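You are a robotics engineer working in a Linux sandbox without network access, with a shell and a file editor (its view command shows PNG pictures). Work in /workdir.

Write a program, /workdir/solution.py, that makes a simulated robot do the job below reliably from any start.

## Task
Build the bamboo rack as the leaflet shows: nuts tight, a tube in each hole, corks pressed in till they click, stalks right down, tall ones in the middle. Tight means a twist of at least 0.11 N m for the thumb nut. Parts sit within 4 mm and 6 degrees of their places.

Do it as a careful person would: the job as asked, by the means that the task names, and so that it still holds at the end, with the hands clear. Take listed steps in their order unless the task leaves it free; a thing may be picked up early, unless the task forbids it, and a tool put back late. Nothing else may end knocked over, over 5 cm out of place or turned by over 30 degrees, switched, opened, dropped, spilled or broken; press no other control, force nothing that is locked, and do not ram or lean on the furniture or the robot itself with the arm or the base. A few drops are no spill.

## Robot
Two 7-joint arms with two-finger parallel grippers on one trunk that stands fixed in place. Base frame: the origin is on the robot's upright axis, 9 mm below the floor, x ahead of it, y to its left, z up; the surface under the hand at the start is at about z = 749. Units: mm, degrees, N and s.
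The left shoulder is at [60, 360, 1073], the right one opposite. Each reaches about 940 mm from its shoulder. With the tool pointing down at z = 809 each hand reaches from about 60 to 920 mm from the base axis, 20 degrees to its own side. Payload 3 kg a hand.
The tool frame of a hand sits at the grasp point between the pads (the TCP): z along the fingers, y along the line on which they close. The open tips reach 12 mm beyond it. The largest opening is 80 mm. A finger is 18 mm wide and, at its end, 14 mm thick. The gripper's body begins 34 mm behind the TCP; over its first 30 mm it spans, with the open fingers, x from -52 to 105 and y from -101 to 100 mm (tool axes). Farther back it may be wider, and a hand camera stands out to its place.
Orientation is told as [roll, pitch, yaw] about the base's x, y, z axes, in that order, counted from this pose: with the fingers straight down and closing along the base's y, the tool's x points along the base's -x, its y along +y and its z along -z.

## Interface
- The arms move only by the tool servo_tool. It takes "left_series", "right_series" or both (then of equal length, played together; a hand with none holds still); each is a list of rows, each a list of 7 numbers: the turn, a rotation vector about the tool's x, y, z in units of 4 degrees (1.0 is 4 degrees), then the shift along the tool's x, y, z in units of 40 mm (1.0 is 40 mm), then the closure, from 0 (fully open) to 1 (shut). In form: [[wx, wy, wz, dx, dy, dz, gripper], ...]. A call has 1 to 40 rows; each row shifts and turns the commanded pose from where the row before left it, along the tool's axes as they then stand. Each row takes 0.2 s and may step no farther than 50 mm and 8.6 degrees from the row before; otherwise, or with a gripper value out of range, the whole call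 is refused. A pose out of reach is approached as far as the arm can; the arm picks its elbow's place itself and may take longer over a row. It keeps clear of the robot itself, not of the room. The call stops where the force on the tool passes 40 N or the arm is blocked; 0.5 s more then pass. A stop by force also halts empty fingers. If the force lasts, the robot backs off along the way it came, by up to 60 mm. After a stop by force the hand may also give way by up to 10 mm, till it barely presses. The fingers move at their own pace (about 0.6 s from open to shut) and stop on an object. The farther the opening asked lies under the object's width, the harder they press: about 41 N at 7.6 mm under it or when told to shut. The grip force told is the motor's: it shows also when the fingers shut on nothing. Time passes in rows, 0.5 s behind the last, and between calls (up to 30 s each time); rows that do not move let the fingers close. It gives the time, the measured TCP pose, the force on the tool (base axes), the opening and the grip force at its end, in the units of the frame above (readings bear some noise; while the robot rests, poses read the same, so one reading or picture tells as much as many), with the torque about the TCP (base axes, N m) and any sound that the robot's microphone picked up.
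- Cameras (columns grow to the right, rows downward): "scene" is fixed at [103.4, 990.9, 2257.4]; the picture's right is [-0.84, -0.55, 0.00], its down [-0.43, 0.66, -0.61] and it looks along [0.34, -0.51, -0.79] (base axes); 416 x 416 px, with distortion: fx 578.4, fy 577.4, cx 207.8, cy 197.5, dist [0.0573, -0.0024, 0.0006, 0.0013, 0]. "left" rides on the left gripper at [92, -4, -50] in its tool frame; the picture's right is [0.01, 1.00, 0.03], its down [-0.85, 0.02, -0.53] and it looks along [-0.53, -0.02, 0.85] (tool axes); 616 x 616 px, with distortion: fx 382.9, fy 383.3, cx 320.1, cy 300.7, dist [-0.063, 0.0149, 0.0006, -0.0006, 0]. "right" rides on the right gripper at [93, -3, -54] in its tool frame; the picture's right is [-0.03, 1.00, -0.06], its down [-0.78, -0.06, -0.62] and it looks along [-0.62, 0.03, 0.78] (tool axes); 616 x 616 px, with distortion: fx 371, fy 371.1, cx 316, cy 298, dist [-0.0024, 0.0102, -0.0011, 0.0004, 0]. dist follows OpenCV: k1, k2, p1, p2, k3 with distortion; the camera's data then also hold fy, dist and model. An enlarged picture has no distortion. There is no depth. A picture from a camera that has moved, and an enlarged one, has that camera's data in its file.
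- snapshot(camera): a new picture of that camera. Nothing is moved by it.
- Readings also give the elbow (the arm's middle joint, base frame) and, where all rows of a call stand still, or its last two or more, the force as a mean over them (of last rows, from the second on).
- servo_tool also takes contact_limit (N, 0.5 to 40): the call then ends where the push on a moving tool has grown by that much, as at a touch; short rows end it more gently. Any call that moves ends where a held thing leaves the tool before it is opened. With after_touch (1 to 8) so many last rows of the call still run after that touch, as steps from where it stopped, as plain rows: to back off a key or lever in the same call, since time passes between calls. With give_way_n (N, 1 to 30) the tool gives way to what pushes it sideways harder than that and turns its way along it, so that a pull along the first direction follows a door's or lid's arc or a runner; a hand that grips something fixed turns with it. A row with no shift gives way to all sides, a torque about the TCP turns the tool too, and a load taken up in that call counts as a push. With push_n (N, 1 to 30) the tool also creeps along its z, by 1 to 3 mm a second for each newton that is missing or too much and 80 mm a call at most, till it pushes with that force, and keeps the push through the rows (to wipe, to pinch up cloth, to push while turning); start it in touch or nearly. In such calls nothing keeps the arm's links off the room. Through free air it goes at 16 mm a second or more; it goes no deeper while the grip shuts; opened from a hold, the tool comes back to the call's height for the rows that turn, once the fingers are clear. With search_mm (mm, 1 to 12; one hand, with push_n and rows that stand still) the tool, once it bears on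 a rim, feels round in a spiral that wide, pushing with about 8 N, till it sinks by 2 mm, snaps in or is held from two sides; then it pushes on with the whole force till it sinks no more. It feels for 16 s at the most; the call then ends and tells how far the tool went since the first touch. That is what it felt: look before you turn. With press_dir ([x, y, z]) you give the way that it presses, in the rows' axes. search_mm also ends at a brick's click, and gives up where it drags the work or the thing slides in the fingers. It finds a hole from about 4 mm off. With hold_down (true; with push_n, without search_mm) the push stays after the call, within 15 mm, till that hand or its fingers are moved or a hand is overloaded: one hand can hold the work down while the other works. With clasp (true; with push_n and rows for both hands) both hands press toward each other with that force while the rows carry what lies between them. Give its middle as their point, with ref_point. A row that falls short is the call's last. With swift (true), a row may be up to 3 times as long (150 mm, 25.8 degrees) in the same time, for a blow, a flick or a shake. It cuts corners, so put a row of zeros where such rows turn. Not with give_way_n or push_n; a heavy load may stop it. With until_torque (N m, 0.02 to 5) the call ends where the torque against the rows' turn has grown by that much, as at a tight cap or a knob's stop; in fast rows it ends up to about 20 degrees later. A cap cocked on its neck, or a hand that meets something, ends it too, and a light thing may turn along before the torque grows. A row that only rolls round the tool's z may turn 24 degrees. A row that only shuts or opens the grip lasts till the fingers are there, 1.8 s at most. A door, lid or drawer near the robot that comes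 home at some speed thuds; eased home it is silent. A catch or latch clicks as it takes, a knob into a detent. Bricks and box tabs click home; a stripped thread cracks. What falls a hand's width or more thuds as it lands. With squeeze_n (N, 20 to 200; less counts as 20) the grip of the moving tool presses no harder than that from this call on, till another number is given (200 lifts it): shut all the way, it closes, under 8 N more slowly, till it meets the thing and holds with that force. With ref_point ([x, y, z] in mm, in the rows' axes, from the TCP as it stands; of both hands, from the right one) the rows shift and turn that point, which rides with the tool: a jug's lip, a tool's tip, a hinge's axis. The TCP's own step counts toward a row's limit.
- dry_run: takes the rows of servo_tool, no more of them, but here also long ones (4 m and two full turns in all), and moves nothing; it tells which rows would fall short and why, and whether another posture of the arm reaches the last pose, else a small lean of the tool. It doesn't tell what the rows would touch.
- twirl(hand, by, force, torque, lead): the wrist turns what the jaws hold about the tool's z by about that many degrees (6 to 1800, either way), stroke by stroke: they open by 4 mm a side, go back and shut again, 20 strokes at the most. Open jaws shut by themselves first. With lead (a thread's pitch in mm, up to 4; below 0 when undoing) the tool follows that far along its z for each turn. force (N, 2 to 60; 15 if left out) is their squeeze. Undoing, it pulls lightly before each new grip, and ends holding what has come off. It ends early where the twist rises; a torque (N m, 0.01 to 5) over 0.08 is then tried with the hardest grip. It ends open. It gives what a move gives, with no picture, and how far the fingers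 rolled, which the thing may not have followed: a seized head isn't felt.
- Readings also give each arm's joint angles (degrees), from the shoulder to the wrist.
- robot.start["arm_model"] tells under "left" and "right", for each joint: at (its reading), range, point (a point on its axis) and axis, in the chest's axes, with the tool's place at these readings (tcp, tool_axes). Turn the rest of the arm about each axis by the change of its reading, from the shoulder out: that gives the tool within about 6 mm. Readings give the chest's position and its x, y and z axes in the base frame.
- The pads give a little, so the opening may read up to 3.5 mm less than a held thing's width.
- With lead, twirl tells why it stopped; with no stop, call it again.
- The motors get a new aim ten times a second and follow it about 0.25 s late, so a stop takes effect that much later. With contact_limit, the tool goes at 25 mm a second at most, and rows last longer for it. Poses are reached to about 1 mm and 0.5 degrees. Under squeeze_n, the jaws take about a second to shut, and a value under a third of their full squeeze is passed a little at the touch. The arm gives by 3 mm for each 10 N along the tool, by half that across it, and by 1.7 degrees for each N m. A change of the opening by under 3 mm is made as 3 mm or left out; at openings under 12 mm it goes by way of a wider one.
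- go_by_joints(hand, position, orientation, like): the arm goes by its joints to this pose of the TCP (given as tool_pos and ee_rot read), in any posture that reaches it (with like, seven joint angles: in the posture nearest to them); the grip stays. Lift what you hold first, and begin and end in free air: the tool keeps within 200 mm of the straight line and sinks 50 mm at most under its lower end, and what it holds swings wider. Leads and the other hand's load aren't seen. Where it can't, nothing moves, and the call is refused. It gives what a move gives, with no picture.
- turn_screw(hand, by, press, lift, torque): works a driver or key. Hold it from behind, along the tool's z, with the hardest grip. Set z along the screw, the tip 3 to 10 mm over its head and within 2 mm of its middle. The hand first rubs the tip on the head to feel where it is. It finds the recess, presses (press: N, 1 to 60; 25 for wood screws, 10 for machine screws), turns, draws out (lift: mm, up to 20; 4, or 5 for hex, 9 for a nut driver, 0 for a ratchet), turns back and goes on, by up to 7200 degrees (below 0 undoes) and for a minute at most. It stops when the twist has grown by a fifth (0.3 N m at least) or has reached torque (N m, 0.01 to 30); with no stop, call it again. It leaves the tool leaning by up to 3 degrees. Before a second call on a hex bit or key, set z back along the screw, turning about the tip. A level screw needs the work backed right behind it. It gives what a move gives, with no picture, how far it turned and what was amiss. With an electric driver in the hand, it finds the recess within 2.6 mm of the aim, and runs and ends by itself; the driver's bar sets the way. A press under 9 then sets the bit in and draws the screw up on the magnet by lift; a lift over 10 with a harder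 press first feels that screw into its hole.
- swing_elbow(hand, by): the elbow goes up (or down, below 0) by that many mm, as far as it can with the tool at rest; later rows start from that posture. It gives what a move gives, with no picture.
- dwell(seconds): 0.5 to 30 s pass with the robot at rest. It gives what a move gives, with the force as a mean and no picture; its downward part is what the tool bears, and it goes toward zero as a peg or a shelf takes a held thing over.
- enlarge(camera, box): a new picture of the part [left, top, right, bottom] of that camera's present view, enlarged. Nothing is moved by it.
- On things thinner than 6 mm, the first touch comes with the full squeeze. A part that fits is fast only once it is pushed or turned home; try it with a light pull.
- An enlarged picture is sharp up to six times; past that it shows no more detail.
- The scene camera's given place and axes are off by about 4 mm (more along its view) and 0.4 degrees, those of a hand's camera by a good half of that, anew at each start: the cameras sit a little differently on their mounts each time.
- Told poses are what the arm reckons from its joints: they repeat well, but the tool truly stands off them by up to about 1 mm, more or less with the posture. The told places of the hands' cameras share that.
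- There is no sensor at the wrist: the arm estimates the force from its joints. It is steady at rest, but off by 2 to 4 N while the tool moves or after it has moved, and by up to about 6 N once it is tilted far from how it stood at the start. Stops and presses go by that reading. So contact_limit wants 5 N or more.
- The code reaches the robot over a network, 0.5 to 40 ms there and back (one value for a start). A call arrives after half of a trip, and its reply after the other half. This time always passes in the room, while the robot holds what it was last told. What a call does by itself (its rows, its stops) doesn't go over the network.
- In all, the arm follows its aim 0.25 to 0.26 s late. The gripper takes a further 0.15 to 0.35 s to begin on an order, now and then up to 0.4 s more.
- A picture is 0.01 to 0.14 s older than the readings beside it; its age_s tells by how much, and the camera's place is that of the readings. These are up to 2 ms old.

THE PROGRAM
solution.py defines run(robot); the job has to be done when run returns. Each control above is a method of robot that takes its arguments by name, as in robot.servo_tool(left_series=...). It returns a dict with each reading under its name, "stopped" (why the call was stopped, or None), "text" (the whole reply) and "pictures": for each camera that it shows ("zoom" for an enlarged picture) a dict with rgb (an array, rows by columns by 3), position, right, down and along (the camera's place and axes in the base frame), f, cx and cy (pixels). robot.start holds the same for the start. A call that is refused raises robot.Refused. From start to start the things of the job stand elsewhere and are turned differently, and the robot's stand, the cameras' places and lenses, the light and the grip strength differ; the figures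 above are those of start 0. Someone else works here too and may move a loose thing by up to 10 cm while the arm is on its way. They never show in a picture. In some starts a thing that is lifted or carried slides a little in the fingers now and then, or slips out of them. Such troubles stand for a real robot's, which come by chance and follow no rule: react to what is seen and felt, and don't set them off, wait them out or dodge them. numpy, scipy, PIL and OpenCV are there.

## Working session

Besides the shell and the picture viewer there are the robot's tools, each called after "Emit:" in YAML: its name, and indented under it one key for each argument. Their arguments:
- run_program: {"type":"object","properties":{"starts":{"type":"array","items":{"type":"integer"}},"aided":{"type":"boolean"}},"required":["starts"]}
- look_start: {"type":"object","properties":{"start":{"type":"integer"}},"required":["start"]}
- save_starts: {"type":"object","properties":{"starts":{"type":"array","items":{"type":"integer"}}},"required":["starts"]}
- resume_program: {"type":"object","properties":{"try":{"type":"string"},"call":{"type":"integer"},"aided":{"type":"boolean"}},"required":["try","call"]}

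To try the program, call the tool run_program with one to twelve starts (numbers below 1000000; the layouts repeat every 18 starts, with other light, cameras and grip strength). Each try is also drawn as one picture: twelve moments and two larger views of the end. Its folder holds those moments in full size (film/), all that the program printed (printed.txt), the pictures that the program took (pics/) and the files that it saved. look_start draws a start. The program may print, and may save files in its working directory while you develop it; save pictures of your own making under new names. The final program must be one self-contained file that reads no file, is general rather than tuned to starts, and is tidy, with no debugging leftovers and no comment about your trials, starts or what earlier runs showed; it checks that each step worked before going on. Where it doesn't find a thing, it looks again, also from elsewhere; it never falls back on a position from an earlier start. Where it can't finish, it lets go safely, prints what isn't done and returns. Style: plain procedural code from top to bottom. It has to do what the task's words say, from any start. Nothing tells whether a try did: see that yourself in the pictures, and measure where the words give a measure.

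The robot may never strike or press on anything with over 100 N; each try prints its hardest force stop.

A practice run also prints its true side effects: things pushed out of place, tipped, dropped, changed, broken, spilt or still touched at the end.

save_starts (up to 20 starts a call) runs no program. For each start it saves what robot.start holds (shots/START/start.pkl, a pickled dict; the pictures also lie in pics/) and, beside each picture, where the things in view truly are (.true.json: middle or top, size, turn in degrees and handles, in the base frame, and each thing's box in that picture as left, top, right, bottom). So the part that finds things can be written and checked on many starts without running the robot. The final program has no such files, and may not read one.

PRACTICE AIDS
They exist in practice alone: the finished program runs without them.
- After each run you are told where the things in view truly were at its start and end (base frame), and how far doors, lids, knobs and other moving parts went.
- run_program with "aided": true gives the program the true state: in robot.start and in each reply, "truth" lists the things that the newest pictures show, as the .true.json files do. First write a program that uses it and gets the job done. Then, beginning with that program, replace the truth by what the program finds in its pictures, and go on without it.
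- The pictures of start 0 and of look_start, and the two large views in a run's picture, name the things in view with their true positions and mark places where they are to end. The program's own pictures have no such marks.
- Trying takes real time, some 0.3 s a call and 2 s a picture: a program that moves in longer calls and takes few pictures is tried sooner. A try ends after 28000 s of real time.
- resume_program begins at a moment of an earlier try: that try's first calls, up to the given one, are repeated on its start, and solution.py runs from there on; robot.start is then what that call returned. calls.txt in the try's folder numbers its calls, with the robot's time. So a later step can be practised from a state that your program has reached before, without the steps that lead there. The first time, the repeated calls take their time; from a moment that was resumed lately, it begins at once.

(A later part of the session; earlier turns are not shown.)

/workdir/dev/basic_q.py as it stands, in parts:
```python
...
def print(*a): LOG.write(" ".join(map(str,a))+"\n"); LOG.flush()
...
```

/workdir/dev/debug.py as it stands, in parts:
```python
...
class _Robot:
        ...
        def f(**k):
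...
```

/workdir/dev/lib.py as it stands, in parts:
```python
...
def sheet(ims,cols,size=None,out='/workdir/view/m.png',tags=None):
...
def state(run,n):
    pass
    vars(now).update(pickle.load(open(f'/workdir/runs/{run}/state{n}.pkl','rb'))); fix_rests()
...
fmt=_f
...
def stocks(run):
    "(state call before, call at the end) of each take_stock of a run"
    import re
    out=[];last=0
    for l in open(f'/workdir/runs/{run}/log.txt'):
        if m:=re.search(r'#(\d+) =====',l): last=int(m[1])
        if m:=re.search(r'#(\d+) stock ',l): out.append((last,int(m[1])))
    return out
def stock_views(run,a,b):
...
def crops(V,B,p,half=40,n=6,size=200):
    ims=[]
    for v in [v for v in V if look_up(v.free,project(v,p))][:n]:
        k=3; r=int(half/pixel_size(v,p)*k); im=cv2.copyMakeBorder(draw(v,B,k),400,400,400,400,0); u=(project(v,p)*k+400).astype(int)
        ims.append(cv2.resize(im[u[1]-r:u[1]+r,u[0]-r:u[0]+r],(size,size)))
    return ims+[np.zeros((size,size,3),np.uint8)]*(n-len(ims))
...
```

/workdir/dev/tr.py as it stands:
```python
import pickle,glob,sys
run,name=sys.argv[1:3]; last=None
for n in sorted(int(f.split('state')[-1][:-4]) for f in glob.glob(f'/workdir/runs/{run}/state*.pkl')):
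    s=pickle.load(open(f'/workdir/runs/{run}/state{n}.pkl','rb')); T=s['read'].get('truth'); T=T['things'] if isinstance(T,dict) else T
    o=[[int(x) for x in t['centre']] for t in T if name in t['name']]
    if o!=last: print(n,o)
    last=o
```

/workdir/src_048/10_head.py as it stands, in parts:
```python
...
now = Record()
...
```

Emit:
run_program:
  starts: [109,110,111,112,113,105,106,82,83,84]
  aided: true

```text
start 109: the program ran to its end; ended at 2550 s after 1216 calls; force stops 0; side effects: none; picture: runs/048_start109/film.png
truly, at the start (base frame, mm): rack base middle [726.0, 21.0, 794.0], turned -18.0 degrees; brass sleeve middle [731.0, 336.0, 781.0], turned -82.0 degrees; brass sleeve middle [606.0, 292.0, 781.0], turned -79.0 degrees; tube rail middle [687.0, 350.0, 770.0], turned -96.0 degrees; glass tube middle [761.0, 460.0, 805.0], turned 20.0 degrees; glass tube middle [754.0, 410.0, 805.0], turned 3.0 degrees; glass tube middle [852.0, 337.0, 797.0], turned -73.0 degrees; glass tube middle [741.0, 298.0, 805.0], turned 40.0 degrees; short bamboo stalk middle [801.0, -131.0, 760.0], turned 81.0 degrees; tall bamboo stalk middle [781.0, -248.0, 862.0], turned 90.0 degrees; tall bamboo stalk middle [832.0, -377.0, 763.0], turned -41.0 degrees; short bamboo stalk middle [792.0, -325.0, 846.0], turned 165.0 degrees; thumb nut middle [616.0, -136.0, 762.0], turned 158.0 degrees; thumb nut middle [609.0, -279.0, 762.0], turned -38.0 degrees; cork middle [683.0, -140.0, 766.0], turned 47.0 degrees; cork middle [695.0, -235.0, 766.0], turned 130.0 degrees
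truly, at the end (base frame, mm): rack base middle [667.0, 47.0, 794.0], turned -57.0 degrees; brass sleeve middle [730.0, -49.0, 794.0], turned 179.0 degrees; brass sleeve middle [605.0, 144.0, 794.0], turned -87.0 degrees; tube rail middle [667.0, 48.0, 823.0], turned 123.0 degrees; glass tube middle [681.0, 26.0, 809.0], turned -16.0 degrees; glass tube middle [653.0, 69.0, 809.0], turned -59.0 degrees; glass tube middle [709.0, -18.0, 809.0], turned -102.0 degrees; glass tube middle [626.0, 112.0, 809.0], turned 19.0 degrees; short bamboo stalk middle [588.0, 0.0, 759.0], turned -140.0 degrees; tall bamboo stalk middle [654.0, 69.0, 871.0], turned 120.0 degrees; tall bamboo stalk middle [681.0, 26.0, 871.0], turned 159.0 degrees; short bamboo stalk middle [626.0, 112.0, 854.0], turned 75.0 degrees; thumb nut middle [604.0, 144.0, 841.0], turned 180.0 degrees; thumb nut middle [729.0, -50.0, 841.0], turned -17.0 degrees; cork middle [653.0, 69.0, 860.0], turned 91.0 degrees; cork middle [709.0, -18.0, 860.0], turned 92.0 degrees
Trying again: the nut slipped out
Trying again: the nut would not go in
Trying again: the jaws missed the cork
Trying again: the cork slipped out
Trying again: the rack is not where it was
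Trying again: the short stalk slipped out
Trying again: no short stalk can be taken
Trying again: no short stalk can be taken
Trying again: no short stalk can be taken
Trying again: no short stalk can be taken
Trying again: no short stalk can be taken
Trying again: no short stalk can be taken
Trying again: no short stalk can be taken
Trying again: no short stalk can be taken
Not done: 1 x short stalk not in its place

start 110: the program ran to its end; ended at 1510 s after 765 calls; force stops 0; side effects: none; picture: runs/048_start110/film.png
truly, at the start (base frame, mm): rack base middle [732.0, -4.0, 789.0], turned -134.0 degrees; brass sleeve middle [694.0, 196.0, 775.0], turned 107.0 degrees; brass sleeve middle [786.0, 385.0, 775.0], turned -28.0 degrees; tube rail middle [812.0, 273.0, 765.0], turned -105.0 degrees; glass tube middle [931.0, 437.0, 756.0], turned 166.0 degrees; glass tube middle [961.0, 319.0, 800.0], turned 46.0 degrees; glass tube middle [890.0, 221.0, 800.0], turned -30.0 degrees; glass tube middle [837.0, 159.0, 800.0], turned 106.0 degrees; short bamboo stalk middle [768.0, -240.0, 841.0], turned -109.0 degrees; tall bamboo stalk middle [672.0, -221.0, 757.0], turned 39.0 degrees; tall bamboo stalk middle [711.0, -463.0, 758.0], turned -161.0 degrees; short bamboo stalk middle [744.0, -408.0, 841.0], turned -13.0 degrees; thumb nut middle [594.0, -285.0, 757.0], turned 38.0 degrees; thumb nut middle [534.0, -331.0, 749.0], turned -17.0 degrees; cork middle [727.0, -257.0, 761.0], turned 168.0 degrees; cork middle [661.0, -274.0, 761.0], turned 68.0 degrees
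truly, at the end (base frame, mm): rack base middle [659.0, 10.0, 789.0], turned -74.0 degrees; brass sleeve middle [692.0, -101.0, 789.0], turned 137.0 degrees; brass sleeve middle [627.0, 121.0, 789.0], turned -43.0 degrees; tube rail middle [660.0, 10.0, 818.0], turned 106.0 degrees; glass tube middle [681.0, -64.0, 804.0], turned 105.0 degrees; glass tube middle [667.0, -14.0, 804.0], turned 102.0 degrees; glass tube middle [652.0, 35.0, 804.0], turned -63.0 degrees; glass tube middle [639.0, 84.0, 804.0], turned 83.0 degrees; short bamboo stalk middle [681.0, -64.0, 849.0], turned -48.0 degrees; tall bamboo stalk middle [667.0, -15.0, 866.0], turned -58.0 degrees; tall bamboo stalk middle [653.0, 35.0, 866.0], turned -153.0 degrees; short bamboo stalk middle [639.0, 83.0, 849.0], turned -103.0 degrees; thumb nut middle [627.0, 121.0, 835.0], turned 61.0 degrees; thumb nut middle [691.0, -101.0, 835.0], turned -143.0 degrees; cork middle [681.0, -64.0, 855.0], turned -173.0 degrees; cork middle [667.0, -14.0, 855.0], turned 56.0 degrees
Trying again: the sleeve slipped out
Trying again: the nut slipped out
Trying again: the nut would not go in
Trying again: the nut would not line up
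Trying again: the tube slipped out
Trying again: the cork is not where it was
The rack is built.

start 111: the program ran to its end; ended at 1752 s after 929 calls; force stops 0; side effects: none; picture: runs/048_start111/film.png
truly, at the start (base frame, mm): rack base middle [650.0, 34.0, 791.0], turned 57.0 degrees; brass sleeve middle [864.0, 223.0, 771.0], turned -62.0 degrees; brass sleeve middle [816.0, 333.0, 779.0], turned -172.0 degrees; tube rail middle [685.0, 382.0, 769.0], turned 91.0 degrees; glass tube middle [754.0, 498.0, 802.0], turned 140.0 degrees; glass tube middle [831.0, 425.0, 795.0], turned 128.0 degrees; glass tube middle [818.0, 369.0, 802.0], turned -151.0 degrees; glass tube middle [779.0, 233.0, 795.0], turned -76.0 degrees; short bamboo stalk middle [783.0, -115.0, 840.0], turned -135.0 degrees; tall bamboo stalk middle [818.0, -241.0, 856.0], turned -165.0 degrees; tall bamboo stalk middle [819.0, -361.0, 763.0], turned -104.0 degrees; short bamboo stalk middle [780.0, -200.0, 840.0], turned -1.0 degrees; thumb nut middle [584.0, -123.0, 754.0], turned -97.0 degrees; thumb nut middle [610.0, -237.0, 762.0], turned 56.0 degrees; cork middle [663.0, -140.0, 765.0], turned 168.0 degrees; cork middle [711.0, -176.0, 765.0], turned -152.0 degrees
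truly, at the end (base frame, mm): rack base middle [622.0, 35.0, 791.0], turned 96.0 degrees; brass sleeve middle [610.0, 143.0, 792.0], turned -106.0 degrees; brass sleeve middle [635.0, -73.0, 792.0], turned -65.0 degrees; tube rail middle [622.0, 35.0, 819.0], turned 96.0 degrees; glass tube middle [615.0, 107.0, 806.0], turned 80.0 degrees; glass tube middle [631.0, -36.0, 806.0], turned 88.0 degrees; glass tube middle [625.0, 12.0, 806.0], turned 155.0 degrees; glass tube middle [620.0, 60.0, 806.0], turned -108.0 degrees; short bamboo stalk middle [630.0, -37.0, 849.0], turned 8.0 degrees; tall bamboo stalk middle [625.0, 12.0, 864.0], turned -177.0 degrees; tall bamboo stalk middle [621.0, 59.0, 864.0], turned -119.0 degrees; short bamboo stalk middle [615.0, 107.0, 849.0], turned -51.0 degrees; thumb nut middle [635.0, -73.0, 836.0], turned -157.0 degrees; thumb nut middle [610.0, 144.0, 836.0], turned 86.0 degrees; cork middle [625.0, 12.0, 854.0], turned 161.0 degrees; cork middle [631.0, -36.0, 854.0], turned -8.0 degrees
Trying again: the sleeve slipped out
Trying again: the rail slipped out
Trying again: the cork slipped out
Trying again: the cork slipped out
Trying again: the cork would not go in
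Trying again: the cork would not go in
Trying again: the cork would not go in
Trying again: the short stalk slipped out
Trying again: the tall stalk slipped out
The rack is built.

start 112: the program ran to its end; ended at 2240 s after 1132 calls; force stops 0; side effects: ps cork1 on the floor; picture: runs/048_start112/film.png
truly, at the start (base frame, mm): rack base middle [701.0, 97.0, 776.0], turned 151.0 degrees; brass sleeve middle [570.0, 253.0, 756.0], turned -124.0 degrees; brass sleeve middle [736.0, 347.0, 763.0], turned -30.0 degrees; tube rail middle [701.0, 414.0, 753.0], turned 84.0 degrees; glass tube middle [791.0, 575.0, 745.0], turned 1.0 degrees; glass tube middle [860.0, 429.0, 779.0], turned -23.0 degrees; glass tube middle [783.0, 370.0, 787.0], turned -161.0 degrees; glass tube middle [817.0, 206.0, 745.0], turned 0.0 degrees; short bamboo stalk middle [826.0, -69.0, 746.0], turned 119.0 degrees; tall bamboo stalk middle [786.0, -143.0, 750.0], turned -123.0 degrees; tall bamboo stalk middle [843.0, -298.0, 746.0], turned -30.0 degrees; short bamboo stalk middle [748.0, -186.0, 750.0], turned 65.0 degrees; thumb nut middle [580.0, -77.0, 738.0], turned 169.0 degrees; thumb nut middle [627.0, -209.0, 746.0], turned -129.0 degrees; cork middle [656.0, -72.0, 742.0], turned 12.0 degrees; cork middle [703.0, -184.0, 749.0], turned -92.0 degrees
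truly, at the end (base frame, mm): rack base middle [657.0, 67.0, 776.0], turned 121.0 degrees; brass sleeve middle [600.0, 161.0, 776.0], turned -132.0 degrees; brass sleeve middle [714.0, -27.0, 776.0], turned -59.0 degrees; tube rail middle [656.0, 66.0, 804.0], turned -59.0 degrees; glass tube middle [668.0, 46.0, 790.0], turned 16.0 degrees; glass tube middle [644.0, 88.0, 790.0], turned -52.0 degrees; glass tube middle [617.0, 129.0, 790.0], turned 165.0 degrees; glass tube middle [694.0, 4.0, 790.0], turned -105.0 degrees; short bamboo stalk middle [826.0, -69.0, 746.0], turned 119.0 degrees; tall bamboo stalk middle [786.0, -143.0, 750.0], turned -123.0 degrees; tall bamboo stalk middle [846.0, -300.0, 746.0], turned -29.0 degrees; short bamboo stalk middle [748.0, -186.0, 750.0], turned 65.0 degrees; thumb nut middle [599.0, 161.0, 821.0], turned -179.0 degrees; thumb nut middle [714.0, -27.0, 821.0], turned -119.0 degrees; cork middle [-248.0, -944.0, 5.0], turned 66.0 degrees; cork middle [668.0, 46.0, 839.0], turned -144.0 degrees
Trying again: the sleeve slipped out
Trying again: the nut slipped out
Trying again: the tube slipped out
Trying again: the cork is not where it was
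Trying again: the cork would not go in
Trying again: the cork slipped out
Trying again: the arm fell short
Trying again: the arm fell short
Trying again: the arm fell short
Trying again: the arm fell short
Trying again: no cork can be taken
Trying again: no cork can be taken
Trying again: no cork can be taken
Trying again: no cork can be taken
Trying again: no cork can be taken
Trying again: no cork can be taken
Trying again: no cork can be taken
Trying again: no cork can be taken
Trying again: no cork can be taken
Not done: 1 x cork not in its place; 2 x short stalk not in its place; 2 x tall stalk not in its place

start 113: the program ran to its end; ended at 1287 s after 604 calls; force stops 0; side effects: none; picture: runs/048_start113/film.png
truly, at the start (base frame, mm): rack base middle [743.0, 208.0, 781.0], turned -62.0 degrees; brass sleeve middle [708.0, 503.0, 768.0], turned 7.0 degrees; brass sleeve middle [540.0, 405.0, 768.0], turned 169.0 degrees; tube rail middle [650.0, 494.0, 759.0], turned -92.0 degrees; glass tube middle [859.0, 593.0, 750.0], turned 87.0 degrees; glass tube middle [735.0, 519.0, 792.0], turned 61.0 degrees; glass tube middle [819.0, 537.0, 784.0], turned 44.0 degrees; glass tube middle [831.0, 475.0, 784.0], turned 1.0 degrees; short bamboo stalk middle [846.0, -54.0, 752.0], turned -151.0 degrees; tall bamboo stalk middle [831.0, -127.0, 846.0], turned 31.0 degrees; tall bamboo stalk middle [828.0, -243.0, 846.0], turned 62.0 degrees; short bamboo stalk middle [811.0, -195.0, 830.0], turned -112.0 degrees; thumb nut middle [685.0, -35.0, 751.0], turned -138.0 degrees; thumb nut middle [675.0, -181.0, 751.0], turned 30.0 degrees; cork middle [775.0, -50.0, 755.0], turned 95.0 degrees; cork middle [772.0, -102.0, 755.0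], turned 60.0 degrees
truly, at the end (base frame, mm): rack base middle [743.0, 208.0, 781.0], turned -62.0 degrees; brass sleeve middle [795.0, 112.0, 781.0], turned -133.0 degrees; brass sleeve middle [693.0, 304.0, 781.0], turned 159.0 degrees; tube rail middle [744.0, 208.0, 809.0], turned -62.0 degrees; glass tube middle [859.0, 593.0, 750.0], turned 87.0 degrees; glass tube middle [735.0, 519.0, 792.0], turned 61.0 degrees; glass tube middle [819.0, 537.0, 784.0], turned 44.0 degrees; glass tube middle [831.0, 475.0, 784.0], turned 1.0 degrees; short bamboo stalk middle [849.0, -52.0, 752.0], turned -152.0 degrees; tall bamboo stalk middle [831.0, -127.0, 846.0], turned 31.0 degrees; tall bamboo stalk middle [827.0, -242.0, 846.0], turned 62.0 degrees; short bamboo stalk middle [811.0, -195.0, 830.0], turned -112.0 degrees; thumb nut middle [751.0, 182.0, 759.0], turned 89.0 degrees; thumb nut middle [692.0, 304.0, 825.0], turned -129.0 degrees; cork middle [775.0, -50.0, 755.0], turned 95.0 degrees; cork middle [772.0, -102.0, 755.0], turned 60.0 degrees
Trying again: the nut slipped out
Trying again: the nut slipped out
Trying again: no nut can be taken
Trying again: no nut can be taken
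Trying again: no nut can be taken
Trying again: no nut can be taken
Trying again: no nut can be taken
Trying again: no nut can be taken
Trying again: no nut can be taken
Trying again: no nut can be taken
Not done: 1 x nut not in its place; 4 x tube not in its place; 4 x cork not in its place; 2 x short stalk not in its place; 2 x tall stalk not in its place

start 105: the program ran to its end; ended at 1902 s after 1020 calls; force stops 0; side effects: none; picture: runs/048_start105/film.png
truly, at the start (base frame, mm): rack base middle [752.0, 315.0, 782.0], turned 15.0 degrees; brass sleeve middle [496.0, 671.0, 769.0], turned 94.0 degrees; brass sleeve middle [532.0, 599.0, 769.0], turned -101.0 degrees; tube rail middle [629.0, 578.0, 759.0], turned 102.0 degrees; glass tube middle [663.0, 691.0, 793.0], turned -113.0 degrees; glass tube middle [752.0, 663.0, 793.0], turned -179.0 degrees; glass tube middle [678.0, 585.0, 793.0], turned -125.0 degrees; glass tube middle [801.0, 566.0, 785.0], turned 132.0 degrees; short bamboo stalk middle [804.0, 92.0, 752.0], turned 127.0 degrees; tall bamboo stalk middle [848.0, 33.0, 849.0], turned -129.0 degrees; tall bamboo stalk middle [888.0, -155.0, 752.0], turned 4.0 degrees; short bamboo stalk middle [852.0, -52.0, 833.0], turned -24.0 degrees; thumb nut middle [666.0, 32.0, 751.0], turned 97.0 degrees; thumb nut middle [675.0, -40.0, 751.0], turned 145.0 degrees; cork middle [743.0, 105.0, 747.0], turned 88.0 degrees; cork middle [727.0, -2.0, 755.0], turned -13.0 degrees
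truly, at the end (base frame, mm): rack base middle [721.0, 317.0, 782.0], turned 45.0 degrees; brass sleeve middle [801.0, 396.0, 783.0], turned 134.0 degrees; brass sleeve middle [642.0, 238.0, 783.0], turned 63.0 degrees; tube rail middle [721.0, 317.0, 811.0], turned 45.0 degrees; glass tube middle [740.0, 334.0, 797.0], turned -150.0 degrees; glass tube middle [668.0, 265.0, 797.0], turned 154.0 degrees; glass tube middle [775.0, 368.0, 797.0], turned -148.0 degrees; glass tube middle [704.0, 300.0, 797.0], turned 103.0 degrees; short bamboo stalk middle [668.0, 264.0, 841.0], turned 84.0 degrees; tall bamboo stalk middle [740.0, 334.0, 858.0], turned -178.0 degrees; tall bamboo stalk middle [931.0, 82.0, 752.0], turned 88.0 degrees; short bamboo stalk middle [775.0, 369.0, 841.0], turned -94.0 degrees; thumb nut middle [802.0, 396.0, 828.0], turned 127.0 degrees; thumb nut middle [641.0, 238.0, 828.0], turned 165.0 degrees; cork middle [775.0, 368.0, 847.0], turned 112.0 degrees; cork middle [740.0, 334.0, 847.0], turned 30.0 degrees
Trying again: the sleeve slipped out
Trying again: the tube slipped out
Trying again: the tall stalk slipped out
Trying again: no tall stalk can be taken
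Trying again: no tall stalk can be taken
Trying again: no tall stalk can be taken
Trying again: no tall stalk can be taken
Trying again: no tall stalk can be taken
Trying again: no tall stalk can be taken
Trying again: no tall stalk can be taken
Trying again: no tall stalk can be taken
Trying again: no tall stalk can be taken
Not done: 1 x tall stalk not in its place

start 106: the program ran to its end; ended at 1550 s after 775 calls; force stops 0; side effects: ps nut1 on the floor; picture: runs/048_start106/film.png
truly, at the start (base frame, mm): rack base middle [684.0, 112.0, 787.0], turned 27.0 degrees; brass sleeve middle [784.0, 271.0, 766.0], turned -80.0 degrees; brass sleeve middle [718.0, 560.0, 773.0], turned 54.0 degrees; tube rail middle [683.0, 436.0, 763.0], turned -79.0 degrees; glass tube middle [811.0, 522.0, 798.0], turned -90.0 degrees; glass tube middle [884.0, 388.0, 776.0], turned 130.0 degrees; glass tube middle [775.0, 424.0, 798.0], turned 24.0 degrees; glass tube middle [853.0, 302.0, 790.0], turned 122.0 degrees; short bamboo stalk middle [766.0, -66.0, 756.0], turned 165.0 degrees; tall bamboo stalk middle [786.0, -164.0, 854.0], turned -63.0 degrees; tall bamboo stalk middle [797.0, -328.0, 754.0], turned 114.0 degrees; short bamboo stalk middle [782.0, -246.0, 838.0], turned 113.0 degrees; thumb nut middle [604.0, -128.0, 755.0], turned 37.0 degrees; thumb nut middle [568.0, -208.0, 748.0], turned -86.0 degrees; cork middle [641.0, -82.0, 759.0], turned -111.0 degrees; cork middle [742.0, -225.0, 759.0], turned 36.0 degrees
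truly, at the end (base frame, mm): rack base middle [639.0, 96.0, 787.0], turned -54.0 degrees; brass sleeve middle [707.0, 4.0, 787.0], turned -99.0 degrees; brass sleeve middle [572.0, 188.0, 787.0], turned 32.0 degrees; tube rail middle [640.0, 95.0, 816.0], turned -54.0 degrees; glass tube middle [811.0, 522.0, 798.0], turned -90.0 degrees; glass tube middle [884.0, 388.0, 776.0], turned 130.0 degrees; glass tube middle [775.0, 424.0, 798.0], turned 24.0 degrees; glass tube middle [853.0, 302.0, 790.0], turned 122.0 degrees; short bamboo stalk middle [770.0, -67.0, 756.0], turned 163.0 degrees; tall bamboo stalk middle [785.0, -164.0, 854.0], turned -63.0 degrees; tall bamboo stalk middle [797.0, -328.0, 754.0], turned 114.0 degrees; short bamboo stalk middle [782.0, -246.0, 838.0], turned 113.0 degrees; thumb nut middle [572.0, 188.0, 831.0], turned -87.0 degrees; cork middle [641.0, -82.0, 759.0], turned -111.0 degrees; cork middle [742.0, -225.0, 759.0], turned 36.0 degrees; cork middle [685.0, -240.0, 759.0], turned -145.0 degrees
Trying again: the sleeve slipped out
Trying again: the sleeve slipped out
Trying again: the nut slipped out
Trying again: no nut can be taken
Trying again: no nut can be taken
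Trying again: no nut can be taken
Trying again: no nut can be taken
Trying again: no nut can be taken
Trying again: no nut can be taken
Trying again: no nut can be taken
Trying again: no nut can be taken
Trying again: no nut can be taken
Not done: 1 x nut not in its place; 4 x tube not in its place; 4 x cork not in its place; 2 x short stalk not in its place; 2 x tall stalk not in its place

start 82: the program ran to its end; ended at 1307 s after 686 calls; force stops 0; side effects: none; picture: runs/048_start82/film.png
truly, at the start (base frame, mm): rack base middle [703.0, -41.0, 783.0], turned -139.0 degrees; brass sleeve middle [605.0, 371.0, 763.0], turned -162.0 degrees; brass sleeve middle [872.0, 125.0, 763.0], turned 173.0 degrees; tube rail middle [712.0, 238.0, 761.0], turned -103.0 degrees; glass tube middle [854.0, 358.0, 786.0], turned 94.0 degrees; glass tube middle [885.0, 272.0, 786.0], turned -60.0 degrees; glass tube middle [787.0, 191.0, 794.0], turned 141.0 degrees; glass tube middle [796.0, 104.0, 794.0], turned -148.0 degrees; short bamboo stalk middle [737.0, -274.0, 832.0], turned -139.0 degrees; tall bamboo stalk middle [739.0, -408.0, 847.0], turned -145.0 degrees; tall bamboo stalk middle [721.0, -494.0, 754.0], turned -56.0 degrees; short bamboo stalk middle [745.0, -351.0, 832.0], turned -64.0 degrees; thumb nut middle [550.0, -221.0, 746.0], turned 54.0 degrees; thumb nut middle [585.0, -356.0, 753.0], turned 54.0 degrees; cork middle [676.0, -285.0, 757.0], turned 75.0 degrees; cork middle [633.0, -354.0, 757.0], turned 74.0 degrees
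truly, at the end (base frame, mm): rack base middle [661.0, -103.0, 783.0], turned -120.0 degrees; brass sleeve middle [715.0, -9.0, 783.0], turned 81.0 degrees; brass sleeve middle [606.0, -196.0, 783.0], turned 133.0 degrees; tube rail middle [660.0, -103.0, 811.0], turned 60.0 degrees; glass tube middle [647.0, -124.0, 797.0], turned 31.0 degrees; glass tube middle [624.0, -166.0, 797.0], turned -132.0 degrees; glass tube middle [673.0, -83.0, 797.0], turned 77.0 degrees; glass tube middle [696.0, -41.0, 797.0], turned -163.0 degrees; short bamboo stalk middle [696.0, -41.0, 840.0], turned 147.0 degrees; tall bamboo stalk middle [673.0, -82.0, 856.0], turned -145.0 degrees; tall bamboo stalk middle [647.0, -124.0, 856.0], turned 169.0 degrees; short bamboo stalk middle [624.0, -166.0, 840.0], turned -35.0 degrees; thumb nut middle [715.0, -9.0, 827.0], turned 105.0 degrees; thumb nut middle [606.0, -196.0, 827.0], turned -79.0 degrees; cork middle [624.0, -166.0, 845.0], turned 89.0 degrees; cork middle [673.0, -83.0, 845.0], turned 86.0 degrees
Trying again: the sleeve slipped out
Trying again: the sleeve slipped out
Trying again: the nut slipped out
Trying again: the nut slipped out
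The rack is built.

start 83: the program ran to its end; ended at 1441 s after 783 calls; force stops 0; side effects: none; picture: runs/048_start83/film.png
truly, at the start (base frame, mm): rack base middle [770.0, 41.0, 785.0], turned 33.0 degrees; brass sleeve middle [589.0, 306.0, 763.0], turned -115.0 degrees; brass sleeve middle [819.0, 256.0, 771.0], turned 164.0 degrees; tube rail middle [725.0, 304.0, 761.0], turned 104.0 degrees; glass tube middle [821.0, 438.0, 796.0], turned 68.0 degrees; glass tube middle [855.0, 353.0, 796.0], turned -62.0 degrees; glass tube middle [886.0, 290.0, 796.0], turned 59.0 degrees; glass tube middle [894.0, 228.0, 796.0], turned -176.0 degrees; short bamboo stalk middle [835.0, -145.0, 755.0], turned -55.0 degrees; tall bamboo stalk middle [848.0, -234.0, 853.0], turned 34.0 degrees; tall bamboo stalk middle [864.0, -400.0, 754.0], turned 26.0 degrees; short bamboo stalk middle [868.0, -287.0, 836.0], turned -95.0 degrees; thumb nut middle [684.0, -180.0, 753.0], turned -104.0 degrees; thumb nut middle [672.0, -258.0, 753.0], turned -57.0 degrees; cork middle [728.0, -133.0, 757.0], turned -63.0 degrees; cork middle [710.0, -271.0, 757.0], turned 26.0 degrees
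truly, at the end (base frame, mm): rack base middle [698.0, 12.0, 785.0], turned 53.0 degrees; brass sleeve middle [768.0, 103.0, 785.0], turned -132.0 degrees; brass sleeve middle [627.0, -80.0, 785.0], turned 117.0 degrees; tube rail middle [698.0, 12.0, 814.0], turned -128.0 degrees; glass tube middle [650.0, -49.0, 800.0], turned 19.0 degrees; glass tube middle [743.0, 73.0, 800.0], turned -53.0 degrees; glass tube middle [714.0, 33.0, 800.0], turned 69.0 degrees; glass tube middle [683.0, -9.0, 800.0], turned -167.0 degrees; short bamboo stalk middle [650.0, -49.0, 845.0], turned -118.0 degrees; tall bamboo stalk middle [683.0, -9.0, 862.0], turned -62.0 degrees; tall bamboo stalk middle [714.0, 32.0, 862.0], turned 72.0 degrees; short bamboo stalk middle [744.0, 73.0, 845.0], turned -62.0 degrees; thumb nut middle [627.0, -80.0, 830.0], turned -64.0 degrees; thumb nut middle [768.0, 104.0, 830.0], turned -37.0 degrees; cork middle [650.0, -49.0, 851.0], turned -128.0 degrees; cork middle [743.0, 73.0, 851.0], turned 52.0 degrees
Trying again: the rail slipped out
Trying again: the nut slipped out
Trying again: the tube slipped out
Trying again: the cork would not go in
Trying again: the short stalk slipped out
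Trying again: the tall stalk slipped out
Trying again: the tall stalk slipped out
The rack is built.

start 84: the program ran to its end; ended at 1997 s after 1042 calls; force stops 0; side effects: none; picture: runs/048_start84/film.png
truly, at the start (base frame, mm): rack base middle [698.0, -84.0, 779.0], turned 14.0 degrees; brass sleeve middle [861.0, 158.0, 757.0], turned -50.0 degrees; brass sleeve middle [832.0, 301.0, 765.0], turned 21.0 degrees; tube rail middle [700.0, 252.0, 755.0], turned 89.0 degrees; glass tube middle [776.0, 369.0, 790.0], turned 107.0 degrees; glass tube middle [814.0, 237.0, 790.0], turned 23.0 degrees; glass tube middle [774.0, 210.0, 790.0], turned 42.0 degrees; glass tube middle [774.0, 113.0, 790.0], turned 3.0 degrees; short bamboo stalk middle [795.0, -214.0, 831.0], turned 87.0 degrees; tall bamboo stalk middle [812.0, -260.0, 848.0], turned -98.0 degrees; tall bamboo stalk middle [866.0, -435.0, 748.0], turned -24.0 degrees; short bamboo stalk middle [799.0, -341.0, 831.0], turned -144.0 degrees; thumb nut middle [616.0, -291.0, 747.0], turned -50.0 degrees; thumb nut middle [634.0, -405.0, 747.0], turned 93.0 degrees; cork middle [705.0, -241.0, 751.0], turned 66.0 degrees; cork middle [699.0, -314.0, 751.0], turned -23.0 degrees
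truly, at the end (base frame, mm): rack base middle [643.0, -39.0, 779.0], turned 90.0 degrees; brass sleeve middle [642.0, -156.0, 779.0], turned -64.0 degrees; brass sleeve middle [643.0, 78.0, 779.0], turned -66.0 degrees; tube rail middle [643.0, -38.0, 809.0], turned 90.0 degrees; glass tube middle [642.0, -64.0, 794.0], turned 164.0 degrees; glass tube middle [642.0, 39.0, 794.0], turned -28.0 degrees; glass tube middle [642.0, -13.0, 794.0], turned 10.0 degrees; glass tube middle [642.0, -116.0, 794.0], turned 99.0 degrees; short bamboo stalk middle [642.0, -116.0, 840.0], turned 136.0 degrees; tall bamboo stalk middle [642.0, -13.0, 857.0], turned -48.0 degrees; tall bamboo stalk middle [642.0, -64.0, 857.0], turned 177.0 degrees; short bamboo stalk middle [642.0, 40.0, 840.0], turned 126.0 degrees; thumb nut middle [643.0, -156.0, 826.0], turned -79.0 degrees; thumb nut middle [643.0, 78.0, 826.0], turned 148.0 degrees; cork middle [642.0, -13.0, 846.0], turned 107.0 degrees; cork middle [642.0, 39.0, 846.0], turned 18.0 degrees
Trying again: the sleeve slipped out
Trying again: the sleeve slipped out
Trying again: the nut is not where it was
Trying again: the nut slipped out
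Trying again: the tube slipped out
Trying again: the tube slipped out
Trying again: the tube slipped out
Trying again: the tube slipped out
Trying again: the rack is not where it was
Trying again: the tall stalk slipped out
The rack is built.
```

```bash
cd /workdir/dev; python3 tr.py 048_start106 nut | tail -n 3; python3 tr.py 048_start112 cork | tail -n 5; grep -E "SABOT|SETBACK|plan |drifted|closer .*\[\[|drag" /workdir/runs/048_start112/log.txt | sed -n '/would not go in/,$p' | head -n 16 | cut -c1-220; grep -E "SABOT" /workdir/runs/048_start106/log.txt | tail -n 1; for s in 109 105; do grep -E "SABOT|drag|plan " /workdir/runs/048_start$s/log.txt | tail -n 4 | cut -c1-200; done; cat > t25.py <<'EOF'
exec(open('lib.py').read())
ims=[]
for s,kind,p in ((109,'short stalk',[588,0,759]),(105,'tall stalk',[931,82,752])):
    run=f'048_start{s}'; print(stocks(run))
    for a,b in stocks(run)[-9:]:
        if os.path.exists(f'/workdir/runs/{run}/state{b}.pkl'):
            state(run,b); print(b,fmt([[f.kind[0],f.pose,f.score] for f in now.parts]))
    a,b=stocks(run)[-2]; V=stock_views(run,a,b)[:12]; state(run,b)
    ims+=crops(V,now.parts,np.array(p,float),160,5,280)
sheet(ims,5)
EOF
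python3 t25.py | cut -c1-200
```

```text
108 [[604, -128, 755], [568, -208, 748]]
236 [[-21, -217, 11], [568, -208, 748]]
345 [[-21, -217, 11], [572, 188, 831]]
635 [[672, 37, 848], [670, 48, 867]]
637 [[672, 37, 848], [670, 48, 866]]
639 [[671, 37, 848], [670, 48, 866]]
646 [[-248, -944, 5], [599, -57, 742]]
728 [[-248, -944, 5], [668, 46, 839]]
1396   955 #504 SETBACK the cork would not go in
1479   996 #536 plan cork right lean -15 [-0.83 0 23.4] pick <[655.8 -73.3 755.6] z[0.22 0.13 -0.97] x-150> 42.2 7.91 put <[669.6 45.6 854.1] z[0.09 0.24 -0.97] x-110> 42.2 8.56 True
1496  1013 #544 SABOTAGE cork 9 10 <[670.6 26.5 881.3] z[0 0.01 1] x63>
1499  1016 #547 SETBACK the cork slipped out
1531  1052 #570 drifted 1.83 [-16.8 18.7 46.2 108.3 -17.2 58.4 36.8] [25.5 13 -0.03 109.2 -1.03 56.1 26]
1773  1168 #626 plan cork right lean 0 [0 0 21.5] pick <[703.8 -183.9 761.3] z[0 0 -1] x-110> 37.2 15.8 put <[669.7 45.5 852.7] z[0 0 -1] x-110> 42.2 9.43 True
1793  1189 #635 SETBACK the arm fell short
1800  1192 #637 SETBACK the arm fell short
1808  1194 #639 SETBACK the arm fell short
1815  1196 #641 SETBACK the arm fell short
1979  1312 #698 plan cork left lean -15 [-0.83 0 23.4] pick <[598.5 -57.5 755.4] z[0.25 -0.04 -0.97] x170> 42.2 10.8 put <[668.9 45.8 854.6] z[0.22 -0.13 -0.97] x149> 42.2 9.35 True
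2044  1357 #728 SETBACK no cork can be taken
2175  1462 #777 SETBACK no cork can be taken
2178  1466 #778 drifted 1 [19.9 -46.9 -35.3 140.1 -25.4 81.8 -2.1] [-26.6 -36.7 -0 141.5 0 75.1 -26.6]
2277  1525 #819 SETBACK no cork can be taken
2317  1585 #837 drifted 0.4 [-35.3 31.6 48.1 91.8 -22.9 67.2 -68] [3.41 23.3 0.12 92.5 2.15 64 -82.4]
 654   427 #233 SABOTAGE nut 9 12 <[607.3 98.1 848.4] z[0 -0.01 1] x-25>
2888  2170 #1068 drag right <[620.6 -18.2 780.1] z[0.3 0.17 -0.94] x-150> [-34.5 28.9 0]
2994  2273 #1113 drag right <[596.2 4.29 779.3] z[0.3 0.17 -0.94] x-150> [-22.5 39 0]
3110  2378 #1158 drag left <[571.6 34.5 780.6] z[0.75 0.13 -0.64] x10> [7.81 -44.3 0]
3221  2490 #1205 drag right <[589.2 5.58 779] z[0.3 0.17 -0.94] x-150> [34.5 -28.9 0]
1325   983 #528 plan tall stalk left lean 90 [5.43 0 121.8] pick <[842.2 32.3 867.9] z[0.98 0.17 0] x-71> 25.1 11.1 put <[734.5 337.3 875.6] z[0.77 -0.64 0] x-9> 25.1 9.64 True
1422  1065 #556 plan tall stalk right lean -60 [-10.4 0 153.4] pick <[880.8 -205.2 763.2] z[0.27 0.5 -0.82] x103> 25.1 12.5 put <[699.5 288.2 906.7] z[0.3 0.81 -0.5] x-110> 25.1 11.8 True
1446  1091 #565 SABOTAGE stalk 20 31 <[742.8 144.3 953.2] z[0.66 -0.52 0.54] x32>
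1514  1161 #610 plan short stalk left lean 75 [9.53 0 119.7] pick <[830.1 108.8 761.4] z[-0.01 -0.41 -0.91] x30> 20.1 21.2 put <[662.6 271.4 873] z[0.62 -0.74 -0.26] x-49> 25.1 14.1 True
[(143, 197), (386, 426), (437, 493), (571, 625), (638, 690), (706, 726), (846, 886), (891, 931), (936, 976), (981, 1021), (1026, 1068), (1073, 1113), (1118, 1158), (1165, 1205)]
726 [[t <[782.7 -248.9 758.4] z[-0.01 0 1] x2> 0.68] [s <[712 -117.1 754.2] z[0.98 -0.16 0.07] x57> 0.63] [s <[792.7 -324.7 756.9] z[0 0 1] x0> 0.6] [t <[903.7 -297.4 760.9] z[-0.64 -0.77 0.02] x-38> 
886 [[s <[684.6 -102.9 755] z[-0.51 0.86 0.06] x28> 0.68]]
931 [[s <[676.5 -99.4 755] z[-0.54 0.84 0.06] x30> 0.67]]
976 [[s <[668.2 -93.2 754] z[-0.53 0.84 0.06] x30> 0.69]]
1021 [[s <[647.1 -70.9 754.5] z[-0.53 0.85 0.06] x29> 0.67]]
1068 [[s <[664.2 -96.1 754.9] z[-0.53 0.85 0.06] x29> 0.67]]
1113 [[s <[639.6 -73.7 754.2] z[-0.53 0.85 0.06] x29> 0.68]]
1158 [[s <[621.9 -40.9 755.3] z[-0.52 0.85 0.06] x29> 0.65]]
1205 [[s <[632.6 -72.4 753.5] z[-0.53 0.85 0.06] x29> 0.68]]Traceback (most recent call last):
  File "/workdir/dev/t25.py", line 9, in <module>
    ims+=crops(V,now.parts,np.array(p,float),160,5,280)
         ~~~~~^^^^^^^^^^^^^^^^^^^^^^^^^^^^^^^^^^^^^^^^^
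  File "<string>", line 116, in crops
cv2.error: OpenCV(4.12.0) /io/opencv/modules/imgproc/src/resize.cpp:4208: error: (-215:Assertion failed) !ssize.empty() in function 'resize'
```

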